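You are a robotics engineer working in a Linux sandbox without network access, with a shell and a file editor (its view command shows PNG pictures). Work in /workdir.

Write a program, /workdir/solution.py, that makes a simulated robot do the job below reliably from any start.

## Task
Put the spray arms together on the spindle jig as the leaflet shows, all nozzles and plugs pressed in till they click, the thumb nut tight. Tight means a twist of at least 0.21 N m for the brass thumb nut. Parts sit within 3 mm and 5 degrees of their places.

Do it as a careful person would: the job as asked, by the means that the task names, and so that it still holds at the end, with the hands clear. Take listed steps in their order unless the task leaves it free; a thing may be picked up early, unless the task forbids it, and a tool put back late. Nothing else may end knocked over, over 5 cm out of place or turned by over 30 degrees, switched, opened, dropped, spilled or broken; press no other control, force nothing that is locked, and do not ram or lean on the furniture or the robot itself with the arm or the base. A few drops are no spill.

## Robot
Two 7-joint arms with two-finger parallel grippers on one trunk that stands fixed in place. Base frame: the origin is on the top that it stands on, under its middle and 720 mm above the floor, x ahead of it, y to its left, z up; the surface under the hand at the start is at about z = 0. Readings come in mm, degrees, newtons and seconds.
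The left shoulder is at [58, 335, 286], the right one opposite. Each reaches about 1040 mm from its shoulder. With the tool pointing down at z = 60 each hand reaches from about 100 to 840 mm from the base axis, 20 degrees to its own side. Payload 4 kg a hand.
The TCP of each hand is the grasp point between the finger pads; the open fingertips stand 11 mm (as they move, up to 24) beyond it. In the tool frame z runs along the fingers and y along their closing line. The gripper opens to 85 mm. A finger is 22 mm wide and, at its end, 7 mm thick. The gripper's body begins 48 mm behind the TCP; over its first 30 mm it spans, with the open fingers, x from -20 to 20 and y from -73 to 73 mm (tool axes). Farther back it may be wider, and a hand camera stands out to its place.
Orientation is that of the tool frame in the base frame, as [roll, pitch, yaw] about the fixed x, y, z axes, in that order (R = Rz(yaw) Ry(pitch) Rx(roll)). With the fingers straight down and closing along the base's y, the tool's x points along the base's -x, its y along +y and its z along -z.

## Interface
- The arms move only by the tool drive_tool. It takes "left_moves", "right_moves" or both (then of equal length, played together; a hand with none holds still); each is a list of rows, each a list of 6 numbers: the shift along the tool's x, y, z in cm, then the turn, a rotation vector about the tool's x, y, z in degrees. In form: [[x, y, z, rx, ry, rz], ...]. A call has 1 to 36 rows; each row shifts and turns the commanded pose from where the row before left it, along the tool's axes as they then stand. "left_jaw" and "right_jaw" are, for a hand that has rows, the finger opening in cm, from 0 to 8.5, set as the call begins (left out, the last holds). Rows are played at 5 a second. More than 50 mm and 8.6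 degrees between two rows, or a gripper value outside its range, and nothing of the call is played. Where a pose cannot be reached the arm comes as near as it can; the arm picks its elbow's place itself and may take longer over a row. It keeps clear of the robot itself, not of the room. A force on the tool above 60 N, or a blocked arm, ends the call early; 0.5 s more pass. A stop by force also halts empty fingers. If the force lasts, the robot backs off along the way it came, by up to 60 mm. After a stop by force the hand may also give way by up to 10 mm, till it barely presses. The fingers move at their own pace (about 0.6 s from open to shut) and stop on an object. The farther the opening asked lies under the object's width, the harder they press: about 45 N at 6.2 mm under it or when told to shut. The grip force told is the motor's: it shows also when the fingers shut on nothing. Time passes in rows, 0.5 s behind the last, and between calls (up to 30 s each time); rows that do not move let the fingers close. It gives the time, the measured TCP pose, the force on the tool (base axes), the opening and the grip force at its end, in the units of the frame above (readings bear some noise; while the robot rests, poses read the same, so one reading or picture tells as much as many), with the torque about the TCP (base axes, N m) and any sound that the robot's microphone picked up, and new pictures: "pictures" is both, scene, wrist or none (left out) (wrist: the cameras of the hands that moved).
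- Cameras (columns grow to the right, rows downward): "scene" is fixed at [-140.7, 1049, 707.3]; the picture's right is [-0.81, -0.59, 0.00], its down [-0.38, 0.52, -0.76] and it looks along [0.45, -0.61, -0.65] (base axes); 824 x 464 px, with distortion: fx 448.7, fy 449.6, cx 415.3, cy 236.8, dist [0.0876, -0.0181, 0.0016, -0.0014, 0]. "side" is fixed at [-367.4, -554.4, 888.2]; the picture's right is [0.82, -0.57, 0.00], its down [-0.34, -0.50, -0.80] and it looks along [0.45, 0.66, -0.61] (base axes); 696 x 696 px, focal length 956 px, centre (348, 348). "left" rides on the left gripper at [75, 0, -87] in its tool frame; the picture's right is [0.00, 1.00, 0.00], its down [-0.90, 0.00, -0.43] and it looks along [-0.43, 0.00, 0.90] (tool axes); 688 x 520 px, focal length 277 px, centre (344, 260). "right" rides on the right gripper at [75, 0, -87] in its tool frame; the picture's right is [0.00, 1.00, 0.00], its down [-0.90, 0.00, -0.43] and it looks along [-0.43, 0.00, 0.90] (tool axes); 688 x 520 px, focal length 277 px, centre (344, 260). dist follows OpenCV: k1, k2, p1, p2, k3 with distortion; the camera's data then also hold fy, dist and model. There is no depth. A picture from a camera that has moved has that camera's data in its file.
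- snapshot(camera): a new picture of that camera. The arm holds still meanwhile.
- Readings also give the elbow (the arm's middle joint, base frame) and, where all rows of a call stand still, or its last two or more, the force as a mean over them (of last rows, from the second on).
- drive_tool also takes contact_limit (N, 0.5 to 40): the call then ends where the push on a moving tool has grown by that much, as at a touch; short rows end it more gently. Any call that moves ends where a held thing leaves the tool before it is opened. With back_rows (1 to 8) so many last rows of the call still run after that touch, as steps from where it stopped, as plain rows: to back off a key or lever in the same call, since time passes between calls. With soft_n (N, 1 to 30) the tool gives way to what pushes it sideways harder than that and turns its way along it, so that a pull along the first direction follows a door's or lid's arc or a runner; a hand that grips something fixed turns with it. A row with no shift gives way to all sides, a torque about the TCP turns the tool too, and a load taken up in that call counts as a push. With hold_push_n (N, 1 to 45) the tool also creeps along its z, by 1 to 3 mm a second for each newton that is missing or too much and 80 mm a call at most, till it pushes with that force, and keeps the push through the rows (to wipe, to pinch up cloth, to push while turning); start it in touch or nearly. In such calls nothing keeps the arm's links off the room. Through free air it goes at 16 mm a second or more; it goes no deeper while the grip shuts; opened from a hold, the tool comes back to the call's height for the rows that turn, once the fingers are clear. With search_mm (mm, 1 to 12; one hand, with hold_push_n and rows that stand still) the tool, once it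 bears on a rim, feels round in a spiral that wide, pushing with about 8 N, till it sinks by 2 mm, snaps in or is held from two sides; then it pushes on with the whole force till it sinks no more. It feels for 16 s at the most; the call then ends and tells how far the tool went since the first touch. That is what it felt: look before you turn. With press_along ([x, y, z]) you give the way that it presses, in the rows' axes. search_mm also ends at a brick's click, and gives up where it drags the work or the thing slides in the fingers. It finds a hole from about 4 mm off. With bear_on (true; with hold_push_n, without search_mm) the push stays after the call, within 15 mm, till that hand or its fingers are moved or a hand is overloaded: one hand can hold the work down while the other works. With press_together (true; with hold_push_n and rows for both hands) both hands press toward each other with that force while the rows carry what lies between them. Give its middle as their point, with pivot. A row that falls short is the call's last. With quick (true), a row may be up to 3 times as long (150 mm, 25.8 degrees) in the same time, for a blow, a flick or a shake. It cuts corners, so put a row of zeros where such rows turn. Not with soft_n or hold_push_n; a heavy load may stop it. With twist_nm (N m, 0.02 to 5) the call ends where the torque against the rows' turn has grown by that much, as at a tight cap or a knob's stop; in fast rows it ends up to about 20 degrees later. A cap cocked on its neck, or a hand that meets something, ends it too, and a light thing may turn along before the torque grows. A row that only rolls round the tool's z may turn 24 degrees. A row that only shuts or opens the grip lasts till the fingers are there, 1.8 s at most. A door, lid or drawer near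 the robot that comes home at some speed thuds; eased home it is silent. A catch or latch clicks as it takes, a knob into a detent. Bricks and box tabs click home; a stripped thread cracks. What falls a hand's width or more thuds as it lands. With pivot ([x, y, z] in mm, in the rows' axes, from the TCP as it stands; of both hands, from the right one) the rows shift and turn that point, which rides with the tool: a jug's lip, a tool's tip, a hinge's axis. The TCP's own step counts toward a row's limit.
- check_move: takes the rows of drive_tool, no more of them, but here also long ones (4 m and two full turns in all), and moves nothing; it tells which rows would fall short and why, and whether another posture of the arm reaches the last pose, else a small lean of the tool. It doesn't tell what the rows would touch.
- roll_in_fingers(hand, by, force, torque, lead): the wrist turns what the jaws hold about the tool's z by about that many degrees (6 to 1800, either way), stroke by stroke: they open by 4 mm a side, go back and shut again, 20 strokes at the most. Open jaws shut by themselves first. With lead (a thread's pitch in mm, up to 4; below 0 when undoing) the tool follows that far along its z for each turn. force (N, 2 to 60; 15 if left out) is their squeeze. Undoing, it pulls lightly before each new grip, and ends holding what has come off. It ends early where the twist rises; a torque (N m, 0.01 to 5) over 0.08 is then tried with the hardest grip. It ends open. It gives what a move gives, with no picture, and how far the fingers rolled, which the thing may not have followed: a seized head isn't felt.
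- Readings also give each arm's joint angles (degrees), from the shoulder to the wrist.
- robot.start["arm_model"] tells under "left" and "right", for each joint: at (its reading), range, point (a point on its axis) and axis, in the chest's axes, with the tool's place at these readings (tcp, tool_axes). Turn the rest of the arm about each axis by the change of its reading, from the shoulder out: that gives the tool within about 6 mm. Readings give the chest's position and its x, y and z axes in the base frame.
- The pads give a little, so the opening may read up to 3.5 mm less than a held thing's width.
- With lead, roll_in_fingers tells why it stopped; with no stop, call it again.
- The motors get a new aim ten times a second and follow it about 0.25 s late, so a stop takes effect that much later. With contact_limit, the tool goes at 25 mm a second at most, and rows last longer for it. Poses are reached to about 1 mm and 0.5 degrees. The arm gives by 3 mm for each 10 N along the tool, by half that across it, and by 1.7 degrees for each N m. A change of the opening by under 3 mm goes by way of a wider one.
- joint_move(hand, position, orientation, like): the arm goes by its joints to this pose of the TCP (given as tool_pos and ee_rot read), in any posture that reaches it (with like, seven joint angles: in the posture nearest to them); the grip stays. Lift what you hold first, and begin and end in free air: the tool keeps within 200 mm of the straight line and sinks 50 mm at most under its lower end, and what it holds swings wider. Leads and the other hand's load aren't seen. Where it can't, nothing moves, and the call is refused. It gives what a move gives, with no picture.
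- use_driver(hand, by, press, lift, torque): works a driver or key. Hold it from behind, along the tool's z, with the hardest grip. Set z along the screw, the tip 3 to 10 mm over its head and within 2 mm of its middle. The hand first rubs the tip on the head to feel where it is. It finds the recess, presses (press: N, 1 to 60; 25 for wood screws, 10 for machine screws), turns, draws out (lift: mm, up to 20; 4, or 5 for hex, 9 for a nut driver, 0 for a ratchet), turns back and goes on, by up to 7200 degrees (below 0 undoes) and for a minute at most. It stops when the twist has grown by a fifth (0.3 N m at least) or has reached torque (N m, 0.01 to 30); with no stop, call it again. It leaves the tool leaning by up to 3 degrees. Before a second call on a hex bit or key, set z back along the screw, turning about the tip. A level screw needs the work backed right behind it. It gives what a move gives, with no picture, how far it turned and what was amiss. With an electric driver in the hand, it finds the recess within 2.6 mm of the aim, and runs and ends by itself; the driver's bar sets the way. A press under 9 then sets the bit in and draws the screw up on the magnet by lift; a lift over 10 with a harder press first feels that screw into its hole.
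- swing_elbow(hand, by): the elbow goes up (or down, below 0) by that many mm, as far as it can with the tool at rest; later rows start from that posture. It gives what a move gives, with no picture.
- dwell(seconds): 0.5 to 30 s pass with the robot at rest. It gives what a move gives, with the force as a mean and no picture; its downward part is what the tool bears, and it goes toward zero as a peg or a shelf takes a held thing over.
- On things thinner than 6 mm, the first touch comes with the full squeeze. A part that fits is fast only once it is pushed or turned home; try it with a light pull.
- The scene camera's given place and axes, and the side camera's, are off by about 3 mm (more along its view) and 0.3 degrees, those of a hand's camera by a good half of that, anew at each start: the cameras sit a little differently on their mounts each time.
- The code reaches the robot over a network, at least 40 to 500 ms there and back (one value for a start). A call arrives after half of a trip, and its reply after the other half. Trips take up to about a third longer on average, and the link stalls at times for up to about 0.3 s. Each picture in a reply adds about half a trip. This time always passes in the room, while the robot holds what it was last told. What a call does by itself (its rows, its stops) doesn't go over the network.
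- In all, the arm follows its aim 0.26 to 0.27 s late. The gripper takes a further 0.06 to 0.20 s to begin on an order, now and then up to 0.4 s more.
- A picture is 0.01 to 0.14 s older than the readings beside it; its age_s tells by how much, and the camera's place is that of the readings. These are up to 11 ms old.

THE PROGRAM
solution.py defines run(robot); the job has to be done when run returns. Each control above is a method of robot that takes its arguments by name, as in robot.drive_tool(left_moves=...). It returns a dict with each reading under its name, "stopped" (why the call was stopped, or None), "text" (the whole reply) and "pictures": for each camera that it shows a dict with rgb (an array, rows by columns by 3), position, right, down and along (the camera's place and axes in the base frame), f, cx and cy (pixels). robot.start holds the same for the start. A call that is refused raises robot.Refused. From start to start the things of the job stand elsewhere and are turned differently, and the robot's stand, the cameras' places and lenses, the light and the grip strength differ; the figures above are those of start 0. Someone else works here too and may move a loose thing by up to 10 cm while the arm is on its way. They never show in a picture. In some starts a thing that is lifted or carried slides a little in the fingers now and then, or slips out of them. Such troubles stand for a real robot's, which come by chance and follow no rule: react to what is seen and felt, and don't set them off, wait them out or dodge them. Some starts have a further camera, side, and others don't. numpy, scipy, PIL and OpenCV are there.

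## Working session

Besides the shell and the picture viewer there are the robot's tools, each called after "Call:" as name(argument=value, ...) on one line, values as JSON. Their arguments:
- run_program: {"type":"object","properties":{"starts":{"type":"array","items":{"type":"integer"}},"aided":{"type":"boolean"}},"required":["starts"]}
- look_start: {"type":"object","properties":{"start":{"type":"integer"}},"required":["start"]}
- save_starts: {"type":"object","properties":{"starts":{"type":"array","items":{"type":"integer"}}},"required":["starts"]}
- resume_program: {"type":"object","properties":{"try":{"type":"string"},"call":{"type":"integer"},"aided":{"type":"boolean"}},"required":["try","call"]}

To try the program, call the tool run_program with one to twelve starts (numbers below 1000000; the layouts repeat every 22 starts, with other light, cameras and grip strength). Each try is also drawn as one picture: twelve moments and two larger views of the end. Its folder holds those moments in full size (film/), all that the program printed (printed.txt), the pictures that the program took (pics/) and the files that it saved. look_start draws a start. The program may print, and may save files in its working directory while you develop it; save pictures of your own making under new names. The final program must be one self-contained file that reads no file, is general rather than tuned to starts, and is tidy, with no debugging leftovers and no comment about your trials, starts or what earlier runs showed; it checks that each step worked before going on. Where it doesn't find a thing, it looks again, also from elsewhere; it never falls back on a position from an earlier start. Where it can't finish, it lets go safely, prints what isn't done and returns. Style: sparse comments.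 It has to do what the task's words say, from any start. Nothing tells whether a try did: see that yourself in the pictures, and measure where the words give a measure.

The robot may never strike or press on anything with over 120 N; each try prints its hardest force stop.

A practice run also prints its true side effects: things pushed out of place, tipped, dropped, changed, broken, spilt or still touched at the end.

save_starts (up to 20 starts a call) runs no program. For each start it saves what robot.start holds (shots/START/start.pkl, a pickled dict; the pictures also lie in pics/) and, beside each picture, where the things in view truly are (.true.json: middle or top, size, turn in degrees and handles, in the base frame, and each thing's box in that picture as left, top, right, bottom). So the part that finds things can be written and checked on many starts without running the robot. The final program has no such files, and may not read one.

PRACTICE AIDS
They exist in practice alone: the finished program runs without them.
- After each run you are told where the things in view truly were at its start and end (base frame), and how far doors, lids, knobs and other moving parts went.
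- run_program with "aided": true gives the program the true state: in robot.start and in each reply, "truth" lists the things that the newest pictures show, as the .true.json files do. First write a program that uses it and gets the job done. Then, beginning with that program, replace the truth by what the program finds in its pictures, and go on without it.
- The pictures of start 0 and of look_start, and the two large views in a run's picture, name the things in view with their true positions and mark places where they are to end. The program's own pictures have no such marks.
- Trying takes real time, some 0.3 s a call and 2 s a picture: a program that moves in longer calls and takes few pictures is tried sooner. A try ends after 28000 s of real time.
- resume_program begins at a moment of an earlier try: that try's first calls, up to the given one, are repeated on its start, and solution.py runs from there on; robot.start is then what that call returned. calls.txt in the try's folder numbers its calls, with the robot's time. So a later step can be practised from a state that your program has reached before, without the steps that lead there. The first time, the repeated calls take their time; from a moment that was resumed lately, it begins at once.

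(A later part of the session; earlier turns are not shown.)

```bash
cd /workdir && cat src/g_job.py | sed -n 1,300p
```

```text
# ---------------------------------------------------------------- choosing a grip

HOVER, OPENING, AT_EASE, PAD, FETCHING = 45, 11, 7, 11, 4.5
FINGERTIPS = {BUSH: 1.5, WASH_ARM: 3, SLEEVE: 13, RINSE_ARM: 3, THRUST_RING: 1.5, NUT: 4.5}
TILTS = (0, 10, -10, 20, -20, 30, -30, 40, -40, 46, -50, -60)


def hold(kind, tilt=0, offset=0, along=0, fingertips=None):
    """An upright part between the pads: offset toward their lower corner, and an arm shifted along itself."""
    axes = tool_axes(0, tilt).T
    up = axes[:, 2]
    width = 2 * np.interp(abs(along) - PAD, *np.transpose(kind.edge[::-1])) if kind.length else kind.width
    height = (fingertips or FINGERTIPS.get(kind, kind.stem + 2)) + (PAD - offset) * abs(up[0]) - 5 * up[2]
    return Load(kind, frame([offset * np.sign(tilt), 0, finger_reach(width) - 5] - axes @ [along, 0, height], axes), width)


def upright_holds(kind, askew=False):
    """The ways to hold a standing part, each with its handicap. The heavy wash arm swings if held off its hub."""
    spans = () if not kind.length else (19,) if kind is WASH_ARM and not askew else (19, 46, 68, 100)
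    for along in (0, *both_ways(spans)):
        for tilt in [tilt for tilt in TILTS if tilt <= 40 or not kind.length]:
            offset = min(6, 0.24 * abs(tilt))
            handicap = 0.04 * abs(tilt) + abs(along) * (0.25 if kind is WASH_ARM and abs(along) > 20 else 0.12)
            yield handicap, hold(kind, tilt, offset, along)
            if abs(tilt) > 25:
                yield handicap + 1, hold(kind, tilt, offset / 3, along)


def low_holds(kind, stance):
    """Holds with the very ends of the fingers, to fetch a standing part from a corner."""
    head = (kind.height + stance * kind.stem) / 2
    for tilt in TILTS:
        offset = PAD - (head - 5) / max(abs(np.sin(np.radians(tilt))), 0.1)
        yield 0.04 * abs(tilt), hold(kind, tilt, np.clip(offset, -5, 6), fingertips=1.5)


def flipped(load):
    return replace(load, where=load.turned([180, 0, 0]))


def lying_hold(kind, tilt, ahead, corner):
    """A lying part, its top pointing ahead (1) or back (-1), with the pads' lower corner that far from its foot."""
    axes, part = tool_axes(0, tilt).T, about_y(90 * ahead)
    tip = [PAD * np.sign(tilt), 0, finger_reach(kind.width)]
    return Load(kind, frame(tip + axes @ (min(kind.width / 2 - 1.4, 8) * UP - corner * part[:, 2]), axes @ part), kind.width)


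def skewed_hold(kind, tilt, skew, shift):
    """A lying part taken at any angle to its axis, and shifted along the pads."""
    axes, part = tool_axes(0, tilt).T, about_z(skew) @ about_y(90)
    across = np.vstack(kind.solids) @ part[1]
    middle = np.array([(kind.stem + kind.height) / 2 * part[0, 2], (across.min() + across.max()) / 2, 0])
    tip = [PAD * np.sign(tilt), 0, finger_reach(np.ptp(across))]
    aim = [np.sign(tilt) * (45 - abs(tilt)) / 5 + shift, 0, kind.width / 2 - 1.5]
    return Load(kind, frame(tip + axes @ (aim - middle), axes @ part), np.ptp(across))


def turning_holds(kind, stance):
    """Holds in which a fallen part can be set down a quarter turn nearer to upright."""
    for handicap, tilt in ((0, -50), (0.3, 40), (0.6, 32), (0.6, -60), (1, -45)):
        lean, span = np.sign(tilt), 2 * PAD * np.cos(np.radians(tilt))
        if kind.length:
            yield handicap, flipped(hold(kind, tilt, 4)) if stance else hold(kind, tilt, 4)
        elif stance:
            yield span / 10, lying_hold(kind, tilt, lean, kind.height - 2 - span)
        else:
            yield handicap, lying_hold(kind, tilt, -lean, span + 2)


def fetching_holds(kind, stance, askew):
    """Holds that only serve to bring a part into the open as it is."""
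    if stance == ON_EDGE:
        return [(handicap, Load(kind, load.turned([roll, 0, 0]), kind.height))
                for handicap, load in upright_holds(kind, askew) for roll in (90, -90)]
    if stance:
        ways = list(upright_holds(kind, askew)) if stance == 1 or kind.length else []
        ways += [] if kind.length else list(low_holds(kind, stance))
        return [(handicap, load if stance == 1 else flipped(load)) for handicap, load in ways]
    choices = itertools.product((0, 15, -15, 30, -30, 44, -45), range(0, 360, 30), (0, 4, -4, 8, -8))
    return [(0.01 * abs(tilt) + abs(np.sin(np.radians(2 * skew))) + abs(wrap(skew, 180)) / 90 + abs(shift) / 5,
             skewed_hold(kind, tilt, skew, shift)) for tilt, skew, shift in choices if not kind.length]


def holds(kind, stance, askew=False):
    """The ways to hold a part: handicap, load, and the stance in which it then goes to an open place (None: to the jig)."""
    ways = [(handicap + FETCHING, load, stance) for handicap, load in fetching_holds(kind, stance, askew)]
    if stance < 1 and not askew:
        ways += [(handicap, load, stance + 1) for handicap, load in turning_holds(kind, stance)]
    elif stance == 1 and not askew:
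        ways += [(handicap, load, None) for handicap, load in upright_holds(kind)]
    return sorted(ways, key=first)


def poses_for(load, where):
    """Poses that have the load at that place."""
    spins = range(0, 360, 180 if load.kind.length or abs(where[2, 2]) < 0.5 else 10)
    axes = np.array([where[:3, :3] @ about_z(spin) @ load.where[:3, :3].T for spin in spins])
    axes = axes[(np.abs(axes[:, 2, 1]) < 0.1 + abs(where[2, 1])) & (axes[:, 2, 2] < -0.35)]
    return np.c_[where[:3, 3] - axes @ load.where[:3, 3], angles_of(axes)] if len(axes) else np.zeros((0, 6))


def nearest_pose(load, where, like):
    poses = poses_for(load, where)
    return poses[norm(wrap(poses - like)[:, 3:]).argmin()]


def ease(poses, width, above, lift, blocks):
    """The room that the hand has on its way to each pose; the fingertips may come close to what is below them."""
    balls = np.r_[hand_balls(width and width + OPENING), [ball for ball in hand_balls(width) if not ball[3]]]
    level = (poses[:, 2:3] + all_tool_axes(poses)[:, 2] @ balls[:, :3].T).min(1).max()
    tall = [b for b in blocks if block_top(b) > level - 1]
    room = np.minimum(AT_EASE, clearance("left", poses, balls[balls[:, 3] > 0], blocks))
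    for height in np.linspace(0, lift, 4):
        room = np.minimum(room, joint_room(postures("left", above(poses, height))[0]) * 2 + 3)
        hopeful = room > -3
        if hopeful.any():
            room[hopeful] = np.minimum(room[hopeful], clearance("left", above(poses[hopeful], height), balls, tall))
    return room


def touching(point, blocks):
    """Poses with the lowest corner of the shut fingers on the point, the roomy and upright ones first."""
    poses = box(range(0, 360, 15), (0, 15, -15, 30, -30, 45, -45, -60), (0, 15, -15, 30, -30)) @ np.eye(3, 6, 3)
    axes = all_tool_axes(poses)
    tips = np.c_[-np.sign(axes[:, 2, :2].round(2)) * [PAD - 1, 6], np.full(len(poses), finger_reach(0))]
    poses[:, :3] = point - (axes @ tips[:, :, None])[:, :, 0]
    room = ease(poses, 0, drawn_back, HOVER, blocks)
    order = np.argsort(0.05 * norm(poses[:, 4:]) - room)
    return poses[order[room[order] > 0.5]]


def crown(thing):
    head = placed(thing.where, UP * (thing.kind.stem + thing.kind.height) / 2)
    return at_height(head, placed(thing.where, np.vstack(thing.kind.solids))[:, 2].max())


def way_out(thing, poses, width, blocks, chance):
    """One of these poses on a cornered part, and the stroke that draws it toward the open. A lying part goes along its axis."""
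    shape = thing.kind.solids or [strokes([thing.kind.lines[0] * [1, 1, share]], 10)[0] for share in (0.3, 0.7)]
    corners = placed(thing.where, np.vstack(shape))
    walls, options = [b for b in blocks if block_top(b) > corners[:, 2].min() + 1], []
    for angle in range(0, 360, 30) if thing.stance else heading(thing.where[:, 2]) + np.array([0, 25, -25, 180, 155, 205]):
        steps = np.outer(range(5, 46, 5), about_z(angle)[:, 0])
        count = np.cumprod(distances(corners + steps[:, None], walls).min(1) > -2).sum()
        for step in steps[1:count][::-2]:
            end = thing.middle + step
            openness = distances(end + np.outer((0, 8, 38, 78), UP), walls).clip(max=60).mean()
            options.append((openness + 0.2 * min(from_column(end), 230) + chance.uniform(0, 4), step @ np.eye(3, 6)))
    for _, stroke in sorted(options, key=first, reverse=True) if len(poses) else ():
        room = np.minimum(ease(poses, width, lambda rows, share: rows + share * stroke, 1, blocks),
                          ease(poses + stroke, width, drawn_back, HOVER, blocks))
        if room.max() > 0.5:
            return poses[np.argmax(room > room.max() / 2)], stroke
    return None


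def in_sight(poses, point, blocks):
    cameras = poses[:, :3] + all_tool_axes(poses) @ CAMERA
    sights = point + np.linspace(0.15, 0.9, 16)[:, None] * (cameras[:, None] - point)
    return distances(sights, [b for b in blocks if block_top(b) > 35]).min(1) > 6


def lift_over(kind, place):
    """How far above its place a part is clear of the spindle, the hole or the table."""
    if place[2, 3] < COLLAR_TOP - 1 or place[2, 2] < 0.9:
        return HOVER
    return 24 if kind in HOLES else SPINDLE_TOP + 14 - place[2, 3]


# ---------------------------------------------------------------- the job

STEPS = [BUSH, WASH_ARM, WASH_NOZZLE, LARGE_PLUG, SLEEVE, RINSE_ARM, RINSE_NOZZLE, SMALL_PLUG, THRUST_RING, NUT]
PARKED = np.array([390, -520, 330, -150, 0.0, 0])
NUT_START, NUT_SEAT = 110.7, 102
NUT_TRAVEL = 360 * (NUT_START - NUT_SEAT) / THREAD_PITCH


class Job:
    def __init__(self, robot):
        self.hand, self.other = Hand(robot, "left"), Hand(robot, "right")
        self.bench = Bench(self.hand)
        self.tried, self.tight = [], False

    def mounted(self, kind):
        return [thing for thing in self.bench.mounted if thing.kind is kind]

    def seats(self, kind):
        """The free places for a part of this kind."""
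        if kind in HOLES:
            arm, spans = self.mounted(HOLES[kind][0])[0], HOLES[kind][1]
            seats = [arm.where @ frame((x, 0, arm.kind.height - kind.stem)) for x in spans]
            seats = [seat for seat in seats if all(norm((seat - peg.where)[:2, 3]) > 10 for peg in self.mounted(kind))]
            return sorted(seats, key=lambda seat: from_column(seat[:3, 3]))
        height = COLLAR_TOP + sum(thing.kind.height for thing in self.bench.mounted if thing.kind not in HOLES)
        seat = self.bench.jig @ frame(UP * (NUT_START if kind is NUT else height), about_z(90 * (kind is WASH_ARM)))
        return [] if self.mounted(kind) else [seat]

    def easiest(self, load, places, without=None, taking=False):
        """The room, the pose and the place where the load is best set or taken. Blind or tried poses count for less."""
        best, blocks = (-np.inf, None, None), self.bench.blocks(without)
        for place in places:
            poses = poses_for(load, place)
            if len(poses) and best[0] < AT_EASE:
                doubts = sum(norm(wrap(poses - pose)) < 25 for pose in self.tried)
                if taking:
                    room = ease(poses, load.width, backed, HOVER, blocks)
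                    doubts += ~in_sight(backed(poses, HOVER), without.middle, blocks)
                else:
                    room = ease(poses, load.width, raised, lift_over(load.kind, place), blocks)
                room = np.where(room > 1, 1 + (room - 1) * 0.2 ** doubts, room)
                joints = postures("left", np.r_[[self.hand.pose], poses])[0]
                effort = np.abs(joints[1:] - joints[0]).max(1) - 3 * np.minimum(joint_room(joints[1:]), 25)
                k = (room - 0.002 * effort).argmax()
                best = max(best, (room[k], poses[k], place), key=first)
        return best

    def handy_places(self, thing, stance):
        """Open places for a part in that stance, if possible those from which its next step is easy."""
        places = self.bench.open_places(thing, stance, thing.middle)
        goals = self.seats(thing.kind) if stance > 0 else self.bench.open_places(thing, stance + 1, thing.middle)
        onward = [load for handicap, load, _ in holds(thing.kind, stance)
                  if handicap < FETCHING and self.easiest(load, goals, thing)[0] > 3]
        return [place for place in places
                if any(self.easiest(load, [place], thing, taking=True)[0] > 5 for load in onward)] or places

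    def plan(self, things):
        """The part to take next, the way to hold it, the pose for that and where it goes; nothing if there is no room."""
        best = (-np.inf, -np.inf)
        for thing in sorted(things, key=lambda thing: (thing.stance == 1, from_column(thing.middle))):
            goals = {None: self.seats(thing.kind)}
            for handicap, load, stance in holds(thing.kind, thing.stance, thing.askew):
                if best[0] < AT_EASE - handicap:
                    room, pose, _ = self.easiest(load, [thing.levelled()], thing, taking=True)
                    if room > 0.5 and room - handicap > best[0]:
                        if stance not in goals:
                            goals[stance] = self.handy_places(thing, stance)
                        room = min(room, self.easiest(load, goals[stance], thing)[0])
                        if room > 0.5:
                            places = None if stance is None else goals[stance]
                            best = max(best, (room - handicap, room, thing, load, pose, places), key=first)
            if best[1] > 3:
                break
        if best[1] > 0: log('plan', best[2].kind.name, best[2].where[:3, 3], 'room', round(best[1], 1), best[4], 'stance', best[2].stance, 'relay' * bool(best[5]))  #DBG
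        return best[2:]

    def drag_out(self, thing):
        """Draw a cornered part along under the shut fingers, if they can reach it."""
        hand, blocks = self.hand, self.bench.blocks(thing)
        way = way_out(thing, touching(crown(thing), blocks), 0, blocks, self.bench.chance)
        log('drag', thing.kind.name, thing.middle, thing.stance, way)  #DBG
        if way:
            pose, stroke = way
            self.touch(pose, 6)
            start = raised(hand.pose, -2.5)
            hand.move(start)
            hand.move(start + stroke, step=4, contact_limit=15)
            hand.move(drawn_back(hand.pose, HOVER), step=8)

    def draw_out(self, arm):
        """Grip a cornered arm wherever there is room, and draw it along the table."""
        for tilt, along in itertools.product((0, 20, -20), both_ways((68, 46, 100, 130))):
            load = hold(arm.kind, tilt, 0, along) if arm.stance == 1 else flipped(hold(arm.kind, tilt, 0, along))
            room, pose, _ = self.easiest(load, [arm.where], arm, taking=True)
            way = room > 2 and way_out(arm, pose[None], load.width, self.bench.blocks(arm), self.bench.chance)
            if way:
                log('draw', arm.kind.name, arm.middle, tilt, along, round(room, 1), way)  #DBG
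                self.pick(arm, load, pose)
                self.hand.move(raised(self.hand.pose, 1) + way[1], step=4, contact_limit=15)
                self.release(HOVER)
                break

    def make_room(self, thing):
        """Bring a cornered part toward the open, and look for it anew."""
        bench = self.bench
        if thing.kind not in ARMS:
            self.drag_out(thing)
        elif thing.stance and not thing.askew:
            self.draw_out(thing)
        bench.loose = [other for other in bench.loose if other is not thing]
        bench.search_near(thing.middle)
        bench.leeway = min(bench.leeway + 1.5, 4)

    def touch(self, pose, play):
        """Bring the shut fingers down on what is expected at the pose; tells whether it was there."""
        hand = self.hand
        hand.set_gap(0)
        hand.travel(drawn_back(pose, HOVER), self.bench.blocks())
        hand.close_in(drawn_back(pose, play + 8), step=8)
        hand.move(drawn_back(pose, 3), step=2, contact_limit=2)
        if not hand.stopped:
            hand.move(raised(pose, -5), step=1, contact_limit=2)
        return bool(hand.stopped)

    def pick(self, thing, load, pose):
        hand, bench = self.hand, self.bench
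        self.tried.append(pose)
        hand.travel(backed(pose, HOVER), bench.blocks(), gap=load.width + OPENING)
        bench.confirm(thing)
```

```bash
cd /workdir && cat src/g_job.py | sed -n 301,560p
```

```text
        hand.move(backed(nearest_pose(load, thing.levelled(), pose), max(thing.kind.height, 20) + 2), step=10)
        bench.confirm(thing)
        pose = nearest_pose(load, thing.levelled(), pose)
        hand.move(backed(pose, 5), step=5, contact_limit=4)
        if not hand.stopped:
            hand.close_in(pose, 1.9, step=3, contact_limit=4)
        if hand.point[2] < pose[2] + 2:
            hand.set_gap(load.least - 8)
        bench.loose.remove(thing)
        if not load.least < hand.gap < load.width + (6 if thing.askew else 2):
            hand.set_gap(load.width + OPENING)
            hand.move(backed(pose, HOVER))
            raise Trouble(f"the {thing.kind.name} could not be gripped")
        foot = placed(np.linalg.inv(hand.where), thing.levelled()[:3, 3])
        log('   held', foot - load.where[:3, 3])  #DBG
        hand.load = Load(thing.kind, frame((foot[0], load.where[1, 3], foot[2]), load.where[:3, :3]), load.width)
        self.tried.pop()
        return pose

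    def carry(self, places):
        """Bring the load over the best of the places."""
        hand = self.hand
        room, pose, place = self.easiest(hand.load, places)
        if room < 0:
            raise Trouble(f"there is no room to set the {hand.load.kind.name}")
        log('put', hand.load.kind.name, place[:3, 3], 'room', round(room, 1), pose)  #DBG
        self.tried.append(pose)
        hand.travel(raised(pose, lift_over(hand.load.kind, place)), self.bench.blocks())
        return pose, place

    def release(self, lift):
        hand = self.hand
        width, hand.load = hand.load.width, None
        hand.set_gap(width + OPENING - 2)
        hand.move(backed(hand.pose, max(lift, 35)), step=12)

    def set_down(self, places):
        """Lower the load till the table bears it, which also levels a slanting arm, and let go."""
        hand, kind = self.hand, self.hand.load.kind
        pose, place = self.carry([frame(3 * UP) @ place for place in places])
        part = Thing(kind, frame(-3 * UP) @ place)
        hand.move(raised(pose, 3), step=5, contact_limit=3)
        if part.askew:
            hand.move(raised(pose, -part.middle[2]), step=2, contact_limit=5)
        elif not hand.stopped:
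            hand.move(raised(pose, -12), step=1, contact_limit=2)
        self.release(HOVER)
        if part.askew:
            self.bench.search_near(part.middle)
        else:
            self.bench.loose.append(part)

    def press(self, force, search):
        down = self.hand.axes.T @ -UP
        self.hand.drive([STILL] * 4, hold_push_n=force, search_mm=search, press_along=down.tolist())

    def slide_on(self, pose, lift):
        """Lower the load along the spindle; tells whether it was felt to go all the way."""
        hand, before, aim = self.hand, np.inf, pose[:2]
        hand.move(raised(pose, lift - 8), step=5)
        for _ in range(5):
            hand.move(raised(pose, min(5, hand.point[2] - pose[2] - 1)), step=4, contact_limit=5)
            if not hand.stopped:
                hand.move(raised(pose, -5), step=1.5, contact_limit=4)
            short = hand.point[2] - pose[2]
            if short < 1.5 or before - 1 < short < 6:
                return short < 1.5
            self.press(9, 4 if short < before - 1 else 7)
            if norm(hand.point[:2] - aim) > 11:
                break
            pose, before = np.r_[hand.point[:2], pose[2:]], short
        hand.move(raised(pose, lift), step=5)
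        raise Trouble(f"the {hand.load.kind.name} does not go down the spindle")

    def click_in(self, pose):
        """Feel for the hole and press; tells whether the peg clicked or only went in."""
        hand, stem = self.hand, self.hand.load.kind.stem
        hand.sounds = ""
        for search in (5, 8):
            hand.move(raised(pose, stem + 6), step=5)
            hand.move(raised(pose, -2), step=1.5, contact_limit=3)
            self.press(30, search)
            if "snap" in hand.sounds or hand.point[2] < pose[2] + stem - 4:
                return "snap" in hand.sounds
            hand.move(raised(hand.pose, 8), step=4)
        hand.move(raised(pose, 24))
        raise Trouble(f"the {hand.load.kind.name} did not go into its hole")

    def push_home(self, peg):
        """Press on a peg's head with the shut fingers; tells whether it clicked or was felt to be down."""
        hand, down = self.hand, False
        for pose in touching(placed(peg.where, UP * peg.kind.height), self.bench.blocks())[:1]:
            if self.touch(pose, peg.kind.stem):
                hand.sounds = ""
                self.press(35, 1)
                down = "snap" in hand.sounds or abs(hand.point[2] - pose[2]) < 2
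            log('   pushed', hand.point[2] - pose[2], down)  #DBG
            hand.move(drawn_back(pose, HOVER), step=8)
        return down

    def accept(self, part, views):
        bench, kind = self.bench, part.kind
        self.tried, bench.cleared, bench.leeway = [], [], 0
        bench.loose = [thing for thing in bench.loose if thing.kind is not kind or norm(thing.middle - part.middle) > 15]
        bench.mounted.append(part)
        if kind in ARMS or kind in HOLES:
            bench.realign(views, self.mounted(HOLES[kind][0])[0] if kind in HOLES else part)

    def mount(self):
        hand, kind = self.hand, self.hand.load.kind
        pose, seat = self.carry(self.seats(kind))
        if kind in ARMS and hand.load_has_shifted():
            self.tried.pop()
            pose, seat = self.carry(self.seats(kind))
        lift, part = lift_over(kind, seat), Thing(kind, seat)
        felt = self.click_in(pose) if kind in HOLES else self.slide_on(pose, lift)
        log('   seated', (hand.where @ hand.load.where)[:3, 3] - seat[:3, 3], felt)  #DBG
        self.release(lift)
        views = [hand.look()]
        seen = self.bench.is_seated(views, part)
        if not ((felt or self.push_home(part)) if kind in HOLES else seen or felt and kind not in ARMS):
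            raise Trouble(f"the {kind.name} does not sit in its place")
        self.accept(part, views)

    def next_move(self, kind):
        """Mount one part of this kind, or bring it nearer to that."""
        bench = self.bench
        if all(thing.kind is not kind for thing in bench.loose):
            bench.hunt(kind)
        things = [thing for thing in bench.loose if thing.kind is kind]
        if not things:
            self.take_stock(kind)
            raise Trouble(f"the {kind.name} was not found")
        plan = self.plan(things)
        if not plan:
            self.make_room(things[0])
            raise Trouble(f"there is no room to grip the {kind.name}")
        thing, load, pose, places = plan
        self.hand.move(backed(self.pick(thing, load, pose), HOVER), step=12)
        if places:
            self.set_down(places)
        else:
            self.mount()

    def take_stock(self, kind):
        """Measure the jig anew, and accept parts of this kind that turn out to sit in their places."""
        views = self.bench.follow_jig()
        for part in [Thing(kind, seat) for seat in self.seats(kind)]:
            near = showing(views, kind, part.where)
            if self.bench.is_seated(near, part) and (kind not in HOLES or self.push_home(part)):
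                self.accept(part, views)

    def free_hand(self):
        hand, load = self.hand, self.hand.load
        if load and hand.gap < load.least:
            self.release(HOVER)
        elif load:
            stances = (1, -1, SLANTING, ON_EDGE) if load.kind in ARMS else (1, -1, 0)
            self.set_down([place for stance in stances for place in self.bench.open_places(load, stance, hand.point)])

    def recover(self, kind):
        """After a trouble: empty the hand, see how things stand on the jig, and look for what has been lost."""
        spot = self.hand.point
        self.free_hand()
        if norm((spot - self.bench.jig[:3, 3])[:2]) < 160 + kind.length / 2:
            self.take_stock(kind)
        if kind in self.bench.missing():
            self.bench.search_near(spot)

    def fit_parts(self, kind):
        troubles, upset = [], False
        for _ in range(20 + 2 * SET[kind]):
            try:
                if upset:
                    self.recover(kind)
                    upset = False
                if len(self.mounted(kind)) == SET[kind]:
                    return
                self.next_move(kind)
            except Trouble as trouble:
                log('TROUBLE', trouble); print(trouble)  #DBG
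                upset = True
                troubles.append((str(trouble), len(self.bench.mounted)))
                if troubles.count(troubles[-1]) > 7:
                    raise
        raise Trouble(f"the {kind.name} keeps giving trouble")

    def roll(self, by, torque):
        reply = self.hand.call("roll_in_fingers", hand="left", by=float(by), force=20, torque=torque,
                               lead=float(np.sign(by)) * THREAD_PITCH)
        return abs(reply["fingers rolled"]), "torque" in (self.hand.stopped or "")

    def screw_down(self, nut, torque):
        """Grip the nut and run it down; tells whether it came to a stop at that torque, after its whole travel."""
        hand, rolled = self.hand, 0
        grip = nearest_pose(hold(NUT), nut.where, np.r_[nut.middle, heading(nut.middle - SHOULDER["left"]) - 100, 0, 0])
        hand.travel(raised(grip, 30), self.bench.blocks(), gap=NUT.width + 12)
        hand.move(raised(grip, 12), step=6)
        hand.close_in(grip, step=4, contact_limit=5)
        travel, stopped = 360 * (nut.where[2, 3] - NUT_SEAT) / THREAD_PITCH, False
        while rolled < travel + 400 and not stopped:
            angle, stopped = self.roll(min(1200, travel + 450 - rolled), torque)
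            rolled += max(angle, 30)
        if stopped and rolled < travel - 500:
            self.roll(-rolled, torque)
            hand.set_gap(NUT.width + 12)
            stopped = False
        hand.move(raised(hand.pose, 40))
        return stopped

    def tighten(self):
        hand, nut = self.hand, self.mounted(NUT)[0]
        for torque in (0.3, 0.3, 0.27, 0.24):
            self.tight = self.screw_down(nut, torque)
            views, seated = [hand.look()], Thing(NUT, frame(at_height(nut.middle, NUT_SEAT)))
            if self.bench.is_seated(views, seated):
                nut.where = seated.where
            if self.tight:
                return
        raise Trouble("the thumb nut does not come tight")

    def assemble(self):
        bench = self.bench
        self.other.travel(PARKED, bench.blocks() + self.hand.blocks())
        bench.parked = self.other.blocks()
        bench.survey(bench.find_jig())
        for kind in STEPS:
            self.fit_parts(kind)
        self.tighten()

    def withdraw(self):
        hand = self.hand
        with suppress(Trouble):
            self.free_hand()
        if hand.load:
            with suppress(Trouble):
                hand.move(raised(hand.pose, -hand.point[2]), step=3, contact_limit=2)
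            self.release(HOVER)
        hand.travel(raised(hand.pose, max(230 - hand.point[2], 0)), self.bench.blocks())

    def left_to_do(self):
        steps = [f"fit {count} x {kind.name}" for kind in STEPS if (count := SET[kind] - len(self.mounted(kind)))]
        return steps + ["tighten the thumb nut"] * (not self.tight)


def run(robot):
    job = Job(robot)
    for stage in (job.assemble, job.withdraw):
        try:
            stage()
        except Exception as trouble:
            import traceback; log(traceback.format_exc())  #DBG
            print(f"Stopped: {trouble}.")
    steps = job.left_to_do()
    print(f"Not done: {', '.join(steps)}." if steps else "The spray arms are assembled and the thumb nut is tight.")
```

```bash
cd /workdir && cat src/f_bench.py src/e_hand.py
```

```text
# ---------------------------------------------------------------- keeping track of the table

CAMERA = np.array([75.0, 0, -87])
TABLE_CORNERS = np.array([(-410, -520, 0), (355, 495, 0)], float)
SURVEY_SPOTS = [(250, 330), (110, 400), (-90, 390), (-270, 360), (-260, 150), (-250, -140), (-190, -340), (40, -320),
                (230, -320)]


class Bench:
    """What is known of the table, and the looking that keeps it so."""

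    def __init__(self, hand):
        self.hand, self.station, self.jig = hand, None, None
        self.loose, self.mounted, self.parked, self.hints, self.cleared = [], [], [], [], []
        self.chance, self.leeway = np.random.default_rng(0), 0

    def blocks(self, without=None):
        """The obstacles. They are drawn generously, and the leeway takes some of that back for a cornered part."""
        if self.jig is None:
            fixed = [block((0, 0, 0), (2000, 2000, 200)), block((1100, 0, 0), (500, 2000, 2000)),
                     block((0, 1320, 0), (2000, 500, 2000))]
        else:
            fixed = room_blocks(self.station) + jig_blocks(self.jig)
        things = [b for thing in self.loose + self.mounted if thing is not without for b in thing_blocks(thing)]
        return [shrunk(b, self.leeway * (block_top(b) > 1)) for b in ROBOT_FIXTURES + self.parked + fixed + things]

    def look(self):
        """A picture without what the tall things hide, and without the mounted pegs, which look like loose ones."""
        view = self.hand.look()
        pegs = [(outline(peg.kind, peg.where) + view.camera[:3, 3]) / 2 for peg in self.mounted if peg.kind in HOLES]
        arms = [placed(arm.where, box((x - 20, x + 20), (-arm.kind.width / 2, arm.kind.width / 2), (0, arm.kind.height)))
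                for arm in self.mounted if arm.kind.length for x in np.linspace(-1, 1, 8) * (arm.kind.length / 2 - 20)]
        view.hide(screens(self.station, self.jig) + arms + pegs)
        return view

    def look_at(self, spot, distance, radius=130, unlike=()):
        """A picture of the spot's surroundings, from the side where least is in the way."""
        hand, blocks = self.hand, self.blocks()
        poses = box(range(-180, 180, 15), (-25, -12, 0, 12, 25, 37), (0,)) @ np.eye(3, 6, 3)
        axes = all_tool_axes(poses)
        cameras = spot - distance * axes @ [-0.1, 0, 1]
        poses[:, :3] = cameras - axes @ CAMERA
        area = np.r_[[spot], circle(radius / 2, 0, spot, 6), circle(radius, 0, spot, 10)] + 15 * UP
        sights = area[:, None] + np.linspace(0.03, 0.8, 12)[:, None] * (cameras[:, None, None] - area[:, None])
        seen = (distances(sights, blocks).min(2) > 0).mean(1)
        joints = postures(hand.side, poses)[0]
        room = np.min([joint_room(joints), joints[:, 1] - LEAST_LEAN, clearance("left", poses, hand.balls(), blocks) - 20], 0)
        effort = np.abs(joints - postures(hand.side, hand.pose[None])[0]).max(1)
        rating = 100 * seen + np.minimum(room, 8) - 0.1 * effort - 0.2 * np.abs(poses[:, 4] + 5)
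        rating += self.chance.uniform(0, 4, len(poses))
        for view in unlike:
            rating += 0.15 * np.minimum(norm((cameras - view.camera[:3, 3])[:, :2]), 150)
        rating[room < 0] = -np.inf
        for _ in range(3):
            if rating.max() > -np.inf:
                best = poses[rating.argmax()]
                rating[np.abs(wrap(poses[:, 3] - best[3])) < 40] -= 1000
                with suppress(Trouble):
                    hand.travel(best, blocks, gap=85)
                    break
        return self.look()

    def find_jig(self):
        """Find the jig, then measure it and the camera's mount from several sides."""
        views = []
        for x, y in ((420, 290), (420, 480), (420, 100), (250, 650)):
            self.hand.travel(np.array([x, y, 300, -90, -10.0, 0]), self.blocks(), gap=85)
            views.append(self.hand.look())
            found = proposals(views, JIG, (100, -100), (550, 700), 1, range(-90, 90, 6), least=0.42)
            if found:
                break
        else:
            raise Trouble("the jig was not found")
        self.station = self.jig = fit(views, JIG, found[0], reaches=(6, 4, 3, 2))
        bearing = heading(self.jig[:3, 3] - SHOULDER["left"])
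        for twist, tilt in ((-95, 0), (180, 25), (95, 0)):
            above = self.jig[:3, 3] + about_z(bearing) @ [20, 0, 175]
            self.hand.travel(np.r_[above, bearing + twist, tilt, 0], self.blocks())
            views.append(self.hand.look())
        self.station = self.jig = fit(views, JIG, self.jig, reaches=(4, 3, 2, 2, 1.5, 1.5), calibrate=True)
        log('jig', self.jig[:2, 3], heading(self.jig[:, 0]), self.hand.mount, np.array([agreement(v, JIG, self.jig) for v in views]))  #DBG
        if likeness(views, JIG, self.jig) < 0.5:
            raise Trouble("the jig could not be measured")
        for view in views:
            view.hide(screens(self.station, self.jig))
        return views[-3:]

    def follow_jig(self):
        """Measure the jig anew, in case it has been pushed with all that is on it; gives the views."""
        views, centre = [], self.jig[:3, 3]
        for distance in (300, 260, 260):
            views.append(self.look_at(centre + 40 * UP, distance, unlike=views))
        yaws = heading(self.jig[:, 0]) + np.arange(-32, 33, 4)
        fits = [fit(views, JIG, where, reaches=(6, 4, 3, 2, 1.5))
                for where in [self.jig] + proposals(views, JIG, centre[:2] - 110, centre[:2] + 110, 1, yaws)]
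        jig = max([self.jig] + fits, key=lambda where: likeness(views, JIG, where) + 0.05 * (where is self.jig))
        log('jig again', (fits[0] - self.jig)[:2, 3], (jig - self.jig)[:2, 3], np.array([likeness(views, JIG, w) for w in [self.jig] + fits]))  #DBG
        for thing in self.mounted:
            thing.where = jig @ np.linalg.inv(self.jig) @ thing.where
        self.jig = jig
        return views

    def count(self, kind):
        return sum(thing.kind is kind for thing in self.loose + self.mounted + [self.hand.load] if thing)

    def missing(self):
        return [kind for kind, count in SET.items() if self.count(kind) < count]

    def is_free(self, thing):
        return distances(thing_balls(thing)[:, :3], self.blocks()).min() > 2

    def floor(self, point):
        """The height of what would bear a small part at this point."""
        tops = [thing.middle[2] + thing.kind.height / 2 for thing in self.loose + self.mounted
                if thing.kind.length and thing.middle[2] - thing.kind.height / 2 < point[2]
                and distances(at_height(point, thing.middle[2]), thing_blocks(thing)) < 0]
        return max(tops, default=PLATE_TOP * (norm(placed(np.linalg.inv(self.jig), point)[:2] / PLATE) < 1))

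    def stances(self, view, kind, where):
        """The ways in which a small part could stand or lie on the same line of sight; upright comes first."""
        head = UP * (kind.stem + kind.height) / 2
        eye, spot = view.camera[:3, 3], placed(where, head)
        ways = [(np.eye(3), head[2])] + [(about_y(180), kind.height - head[2])] * bool(kind.stem)
        ways += [(about_z(yaw) @ about_y(90), kind.width / 2) for yaw in range(0, 360, 30)]
        for axes, height in ways:
            yield frame(spot + (eye - spot) * (self.floor(spot) + height - spot[2]) / (eye - spot)[2] - axes @ head, axes)

    def measure(self, views, kind, where, reach=3):
        near = showing(views, kind, where)
        where = fit(near, kind, where, reaches=(reach, 3, 2, 1.5))
        return likeness(near, kind, where), Thing(kind, where)

    def reconsider(self, views, score, thing):
        """Try the other stances on an arm, and on a small part that does not match well as it is."""
        near, options = showing(views, thing.kind, thing.where), [(score, thing)]
        if thing.kind in ARMS and thing.stance:
            return right_face(near, thing)
        if near and score < 0.75 and not thing.kind.length:
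            steepest = min(near, key=lambda view: (sight := thing.middle - view.camera[:3, 3])[2] / norm(sight))
            others = [self.measure(near, thing.kind, where, 4) for where in self.stances(steepest, thing.kind, thing.where)]
            others += [self.measure(near, thing.kind, other.turned([180, 0, 0]), 4)
                       for _, other in sorted(others, key=first)[-3:] if thing.kind.stem]
            options += [(value - 0.04 * (other.stance < 1), other) for value, other in others]
        return max(options, key=first)

    def candidates(self, views, kind, low, high):
        if kind.length:
            return proposals(views, kind, low, high, 4, range(0, 180, 3))
        places = [next(self.stances(near[0], kind, where)) for where in proposals(views, kind, low, high, 80)
                  if (near := showing(views, kind, where))]
        holes = [placed(tray.where, line.mean(0)) for tray in self.loose if tray.kind in TRAYS for line in tray.kind.lines[1:]]
        places += [frame(hole - kind.stem * UP) for hole in holes if kind in HOLES]
        places += [frame(spot) for arm in self.mounted if arm.kind.length
                   for spot in placed(arm.where, box(np.arange(-0.5, 0.5, 0.02) * arm.kind.length, (-5, 5), (arm.kind.height,)))]
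        return [where for where in places if np.all((low < where[:2, 3]) & (where[:2, 3] < high))]

    def fallen(self, views, kind, low, high):
        """Scores and places for a small part in any stance, found by its colour."""
        spots = [spot for spot in colour_patches(views, kind, low, high) if distances(spot + 3 * UP, self.blocks()) > 1]
        return [self.reconsider(views, 0, Thing(kind, frame(spot - UP * (kind.stem + kind.height) / 2)))
                for spot in spots[:SET[kind] + 3]]

    def tumbled(self, views, kind, low, high):
        """Scores and places for an arm that may have come to rest on other things."""
        arms = [Thing(kind, fit(views, kind, where, np.full(6, 10)))
                for where in tumbled_proposals(views, kind, low, high, self.chance)]
        places = [arm.where if arm.askew else fit(views, kind, frame(arm.middle * [1, 1, 0], about_z(heading(arm.where[:, 0]))))
                  for arm in arms]
        options = [right_face(near, Thing(kind, where)) for where in places if len(near := showing(views, kind, where)) > 1]
        return [(score - 0.1, thing) for score, thing in options]

    def recognise(self, views, low, high):
        """Add the missing things that the views show between these corners, the long ones first."""
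        self.hints = []
        for long in (True, False):
            found = []
            for kind in [kind for kind in self.missing() if bool(kind.length) == long]:
                options = [self.measure(views, kind, where) for where in self.candidates(views, kind, low, high)
                           if self.is_free(Thing(kind, where)) and has_colour(showing(views, kind, where), kind, where)]
                options = sorted(options, key=first, reverse=True)[:SET[kind] + 4]
                options = [self.reconsider(views, *option) for option in options if option[0] > 0.2]
                if sum(score > 0.7 for score, _ in options) < SET[kind] - self.count(kind):
                    if kind in ARMS and max(high - low) < 500:
                        options += self.tumbled(views, kind, low, high)
                    elif kind.colour != "white" and not long:
                        options += self.fallen(views, kind, low, high)
                found += options
            for score, thing in sorted(found, key=first, reverse=True):
                if thing.kind in self.missing() and self.is_free(thing):
                    sure = score > (0.3 if thing.kind in TRAYS else 0.45)
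                    (self.loose if sure else self.hints).append(thing)
                    if score > 0.3: log('found' if sure else '   spare', thing.kind.name, thing.where[:3, 3].round(1), round(score, 2), thing.stance)  #DBG

    def survey(self, views=()):
        views = list(views) + [self.look_at(placed(self.station, np.array([x, y, 0.0])), 370) for x, y in SURVEY_SPOTS]
        self.loose = []
        self.recognise(views, *placed(self.station, TABLE_CORNERS)[:, :2])

    def search_near(self, spot, views=()):
        """Look round a spot from several sides for what is missing, and for what has been knocked from its place there."""
        spot, far = at_height(spot, 0), 100 * any(kind in ARMS for kind in self.missing())
        views = list(views) + [self.look_at(spot, 320 + far)]
        for distance in (280, 340, 390):
            views.append(self.look_at(spot, distance + far, 130 + far, views))
            for thing in [thing for thing in self.loose if norm(thing.middle - spot) < 200]:
                if len(showing(views, thing.kind, thing.where)) > 1 and self.measure(views, thing.kind, thing.where)[0] < 0.3:
                    log('   forget', thing.kind.name, thing.middle)  #DBG
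                    self.loose.remove(thing)
            self.recognise(views, spot[:2] - 210, spot[:2] + 210)
            if set(self.missing()) <= set(TRAYS):
                break

    def hunt(self, kind):
        """Look over the whole table again, then closer at what resembles the kind, and round the jig."""
        self.survey()
        for spot in [thing.middle for thing in self.hints if thing.kind is kind][:2] + [self.jig[:3, 3]]:
            if all(thing.kind is not kind for thing in self.loose):
                self.search_near(spot)

    def confirm(self, target):
        """Measure a part from close by, and see that it and its neighbours are where they were.

        One that a search then finds unmoved is cleared: it only shows badly from here.
        """
        views, gone = [self.look()], []
        for thing in self.loose:
            near = norm(thing.middle - target.middle) < 90 and showing(views, thing.kind, thing.where)
            if thing not in self.cleared and (thing is target if thing.kind.length else near):
                where = fit(views, thing.kind, thing.where, reaches=(5, 3, 2, 1.5))
                score, seen = likeness(views, thing.kind, where), Thing(thing.kind, where)
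                rivals = [(score + 0.1, seen), self.reconsider(views, score, seen)]
                rivals += [self.measure(views, kind, where) for kind in (SLEEVE, LARGE_PLUG) if thing.kind.colour == "black"]
                log('   confirm' if thing is target else '   beside', thing.kind.name, (where - thing.where)[:2, 3], np.array([score] + [r[0] for r in rivals[1:]]))  #DBG
                score, seen = max(rivals, key=first)
                if score < 0.4 or seen.kind is not thing.kind or seen.where[:, 2] @ where[:, 2] < 0.95:
                    gone.append(thing)
                elif thing is target:
                    thing.where = seen.where
        self.loose = [thing for thing in self.loose if thing not in gone]
        if gone:
            self.search_near(gone[0].middle, [] if gone[0].kind.length else views)
            self.cleared += [thing for thing in self.loose for lost in gone
                             if thing.stance == lost.stance and norm(thing.middle - lost.middle) < 2.5]
            raise Trouble(f"the {gone[0].kind.name} was not where it had been seen")

    def is_seated(self, views, thing):
        where = fit(views, thing.kind, thing.where, [0.5, 0.5, 5, 1e-3, 1e-3, 1], reaches=(5, 3, 2, 1.5))
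        top = replace(thing.kind, solids=[], lines=top_lines(thing.kind))
        log('   inspect', thing.kind.name, (where - thing.where)[:3, 3], round(likeness(views, thing.kind, where), 2), [round(agreement(view, top, where), 2) for view in views])  #DBG
        return (likeness(views, thing.kind, where) > 0.35 and -5 < (where - thing.where)[2, 3] < 2.5
                and max(agreement(view, top, where) for view in views) > 0.33)

    def realign(self, views, arm):
        """Measure how an arm lies within the play of its cradles."""
        square = self.jig @ frame(UP * arm.where[2, 3], about_z(90 * (arm.kind is WASH_ARM)))
        arm.where = fit(views, arm.kind, square, [0.1, 0.1, 1e-3, 1e-3, 1e-3, 0.4], reaches=(3, 2, 1.5))

    def open_places(self, thing, stance, near):
        """Places on the table with room round them for a part in that stance, well apart and the best first.

        An arm is set on its edge at a lean, from which it falls on its underside.
        """
        kind, blocks = thing.kind, [b for b in self.blocks(thing) if block_top(b) > 1]
        spots = placed(self.station, box(np.arange(-300, 280, 20), np.arange(-360, 420, 20), (0,)))
        yaws, xs = (range(0, 180, 15), np.linspace(-0.47, 0.47, 11) * kind.length) if kind.length and stance else ([0], [0])
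        rooms = distances(spots[:, None, None] + [box(xs, (0,), (12,)) @ about_z(yaw).T for yaw in yaws], blocks).min(2)
        rating = np.minimum(rooms.max(1), 55) + 0.4 * np.minimum(from_column(spots), 330) - 0.05 * norm(spots - near)
        chosen, places = [], []
        for k in np.argsort(-rating):
            if rooms[k].max() > 28 and len(chosen) < 16 and all(norm(spots[k] - spot) > 60 for spot in chosen):
                chosen.append(spots[k])
                sides = heading(spots[k] - SHOULDER["left"]) + np.array(both_ways((120, 90, 60, 160)))
                roomy = [yaws[i] for i in np.argsort(-rooms[k])[:4] if rooms[k, i] > 22]
                places += [frame(spots[k], about_z(yaw)) for yaw in (roomy if stance else sides)]
        lean = {ON_EDGE: (50, 0, 0), SLANTING: (0, 28, 0)}.get(stance, (0, 90 - 90 * stance, 0))
        lie = frame(0 * UP, turn(lean)) @ frame(-UP * kind.height / 2)
        lowest = placed(lie, np.vstack(kind.solids or [kind.lines[0], kind.underside[0]]))[:, 2].min()
        return [place @ frame(-UP * lowest) @ lie for place in places]


# ---------------------------------------------------------------- moving a hand

STILL = [0.0] * 6
HIGH_UP = np.array([400, 300, 380, -90, -10.0, 0])


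class Trouble(Exception):
    """A step did not work out."""


class Refusal(Trouble):
    """The robot did not take a call."""


class Hand:
    def __init__(self, robot, side):
        self.robot, self.side = robot, side
        self.mount, self.sounds, self.load = np.zeros(6), "", None
        self.read(robot.start)

    def read(self, reply):
        self.point = np.array(reply[f"{self.side}_tool_pos"], float)
        self.axes = Rotation.from_euler("xyz", reply[f"{self.side}_ee_rot"], degrees=True).as_matrix()
        self.force = np.array(reply[f"{self.side}_ft_force"], float)
        self.elbow = np.array(reply[f"{self.side}_elbow"], float)
        self.joints = np.array(reply[f"{self.side}_joint angles"], float)
        self.gap, self.stopped = reply[f"{self.side}_finger_gap"], reply.get("stopped")
        self.sounds += str(reply.get("heard", ""))
        self.pose = np.r_[self.point, angles_of(self.axes)]

    @property
    def where(self):
        return frame(self.point, self.axes)

    def call(self, control, **options):
        try:
            reply = getattr(self.robot, control)(**options)
        except self.robot.Refused as refusal:
            raise Refusal(f"the robot refused a move ({refusal})") from refusal
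        self.read(reply)
        log_reply(self, control, options, reply)  #DBG
        if self.load and self.gap < self.load.least:
            raise Trouble(f"the {self.load.kind.name} slipped out of the fingers")
        return reply

    def drive(self, rows, gap=None, **options):
        if gap is not None:
            options[f"{self.side}_jaw"] = float(gap) / 10
        return self.call("drive_tool", **{f"{self.side}_moves": rows}, **options)

    def follow(self, poses, **options):
        points, axes = np.r_[[self.point], poses[:, :3]], np.r_[[self.axes], all_tool_axes(poses)]
        rows = [np.r_[axes[k].T @ (points[k + 1] - points[k]) / 10, turn_of(axes[k].T @ axes[k + 1])].tolist()
                for k in range(len(poses))]
        for start in range(0, len(rows), 36):
            self.drive(rows[start:start + 36], **options)
            if self.stopped:
                break

    def move(self, pose, step=25, **options):
        """Straight to the pose, in rows of step mm."""
        change = pose - self.pose
        change[3] = wrap(change[3])
        count = int(max(norm(change[:3]) / step, norm(change[3:]) / 7)) + 1
        self.follow(self.pose + np.outer(np.arange(1, count + 1) / count, change), **options)

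    def close_in(self, pose, tolerance=1.0, **options):
        for _ in range(3):
            self.move(pose, **options)
            if self.stopped or np.abs(pose[:3] - self.point).max() < tolerance:
                break

    def set_gap(self, gap):
        self.drive([STILL] * 2, max(gap, 0))

    def balls(self, gap=None):
        """The hand and what it holds."""
        balls = hand_balls(max(self.gap, gap or 0))
        return np.r_[balls, thing_balls(self.load)] if self.load else balls

    def blocks(self):
        wrist = self.point - HAND_LENGTH * self.axes[:, 2]
        return [rod(SHOULDER[self.side], self.elbow, 55), rod(self.elbow, wrist, 55),
                rod(wrist, self.point - 40 * self.axes[:, 2], 95)]

    @property
    def wrist_flipped(self):
        return self.joints[5] < 0

    def take_posture(self, steps):
        """Go by the joints to the posture that the planning expects for this pose."""
        joints = postures(self.side, self.pose[None])[0][0]
        angles = Rotation.from_matrix(self.axes).as_euler("xyz", degrees=True)
        place = {"position": self.point.tolist(), "orientation": angles.tolist()}
        with suppress(Refusal):
            for left in range(steps, 0, -1):
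                self.call("joint_move", hand=self.side, like=(self.joints + (joints - self.joints) / left).tolist(), **place)

    def raise_elbow(self, tolerance, blocks):
        """Bring a stray elbow back over the line from shoulder to wrist."""
        room = clearance(self.side, self.pose[None], self.balls(), blocks)[0]
        if abs(self.joints[2]) > 45 and room > 30 and not self.wrist_flipped:
            self.take_posture(int(abs(self.joints[2]) / 30))
        elbow = postures(self.side, self.pose[None])[1][0]
        if abs(self.joints[2]) < 85 and norm(elbow - self.elbow) > tolerance:
            self.call("swing_elbow", hand=self.side, by=float(max(elbow[2] - self.elbow[2], 0) + 20))

    def go_along(self, path, blocks, gap):
        """Follow the path in stretches, minding the elbow; tells whether the hand kept to it."""
        for start, end in itertools.pairwise(np.linspace(0, len(path) - 1, len(path) // 16 + 2, dtype=int)):
            self.follow(path[start:end + 1], gap=gap)
            if self.stopped:
                raise Trouble("the hand met something on its way")
            there = norm(path[end, :3] - self.point) < 10 and norm(turn_of(all_tool_axes(path[end]).T @ self.axes)) < 3
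            if self.side == "left":
                self.raise_elbow(90 if there else 30, blocks)
            if not there:
                return False
        return True

    def travel(self, goal, blocks, gap=None):
        if self.wrist_flipped and goal is not HIGH_UP:
            self.travel(HIGH_UP, blocks)
            self.take_posture(1)
        for _ in range(4):
            path = find_path(self.side, self.pose, goal, self.balls(gap), blocks)
            if path is None:
                raise Trouble("there is no clear way for the hand")
            if self.go_along(path, blocks, gap):
                return
        raise Trouble("the hand does not get to its place")

    def load_has_shifted(self):
        """Measure anew how a long load lies between the pads, in which it may slide or swing."""
        views, load, pads = [self.look()], self.load, UP * (finger_reach(self.gap) - 5)
        slips = np.r_[box(range(-48, 49, 8), (0,), (0,)), box((-4, 0, 4), (-4, 0, 4), (0, -3, -6, -9))]
        guesses = [self.where @ frame(pads, about_y(swing)) @ frame(-pads) @ load.where @ frame((x, 0, z)) for swing, x, z in slips]
        fits = [fit(views, load.kind, where, [2, 1, 2, 1e-3, 10, 1e-3], self.axes, (6, 4, 3, 2, 1.5)) for where in guesses]
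        score, where = max(((agreement(views[0], load.kind, where), where) for where in fits), key=first)
        seen = replace(load, where=np.linalg.inv(self.where) @ where)
        shifted = score > 0.5 and norm(thing_balls(seen) - thing_balls(load)).max() > 4
        log('   in hand', round(score, 2), seen.middle - load.middle, turn_of(seen.where[:3, :3] @ load.where[:3, :3].T)[1].round(1), norm(thing_balls(seen) - thing_balls(load)).max().round(1), shifted)  #DBG
        if score < 0.25:
            raise Trouble(f"the {load.kind.name} hangs askew in the fingers")
        self.load = seen if shifted else load
        return shifted

    def look(self):
        log('  look')  #DBG
        reply = self.robot.snapshot(camera=self.side)
        self.truth = reply.get('truth')  #DBG
        return View(reply["pictures"][self.side], self.gap, self.mount)
```

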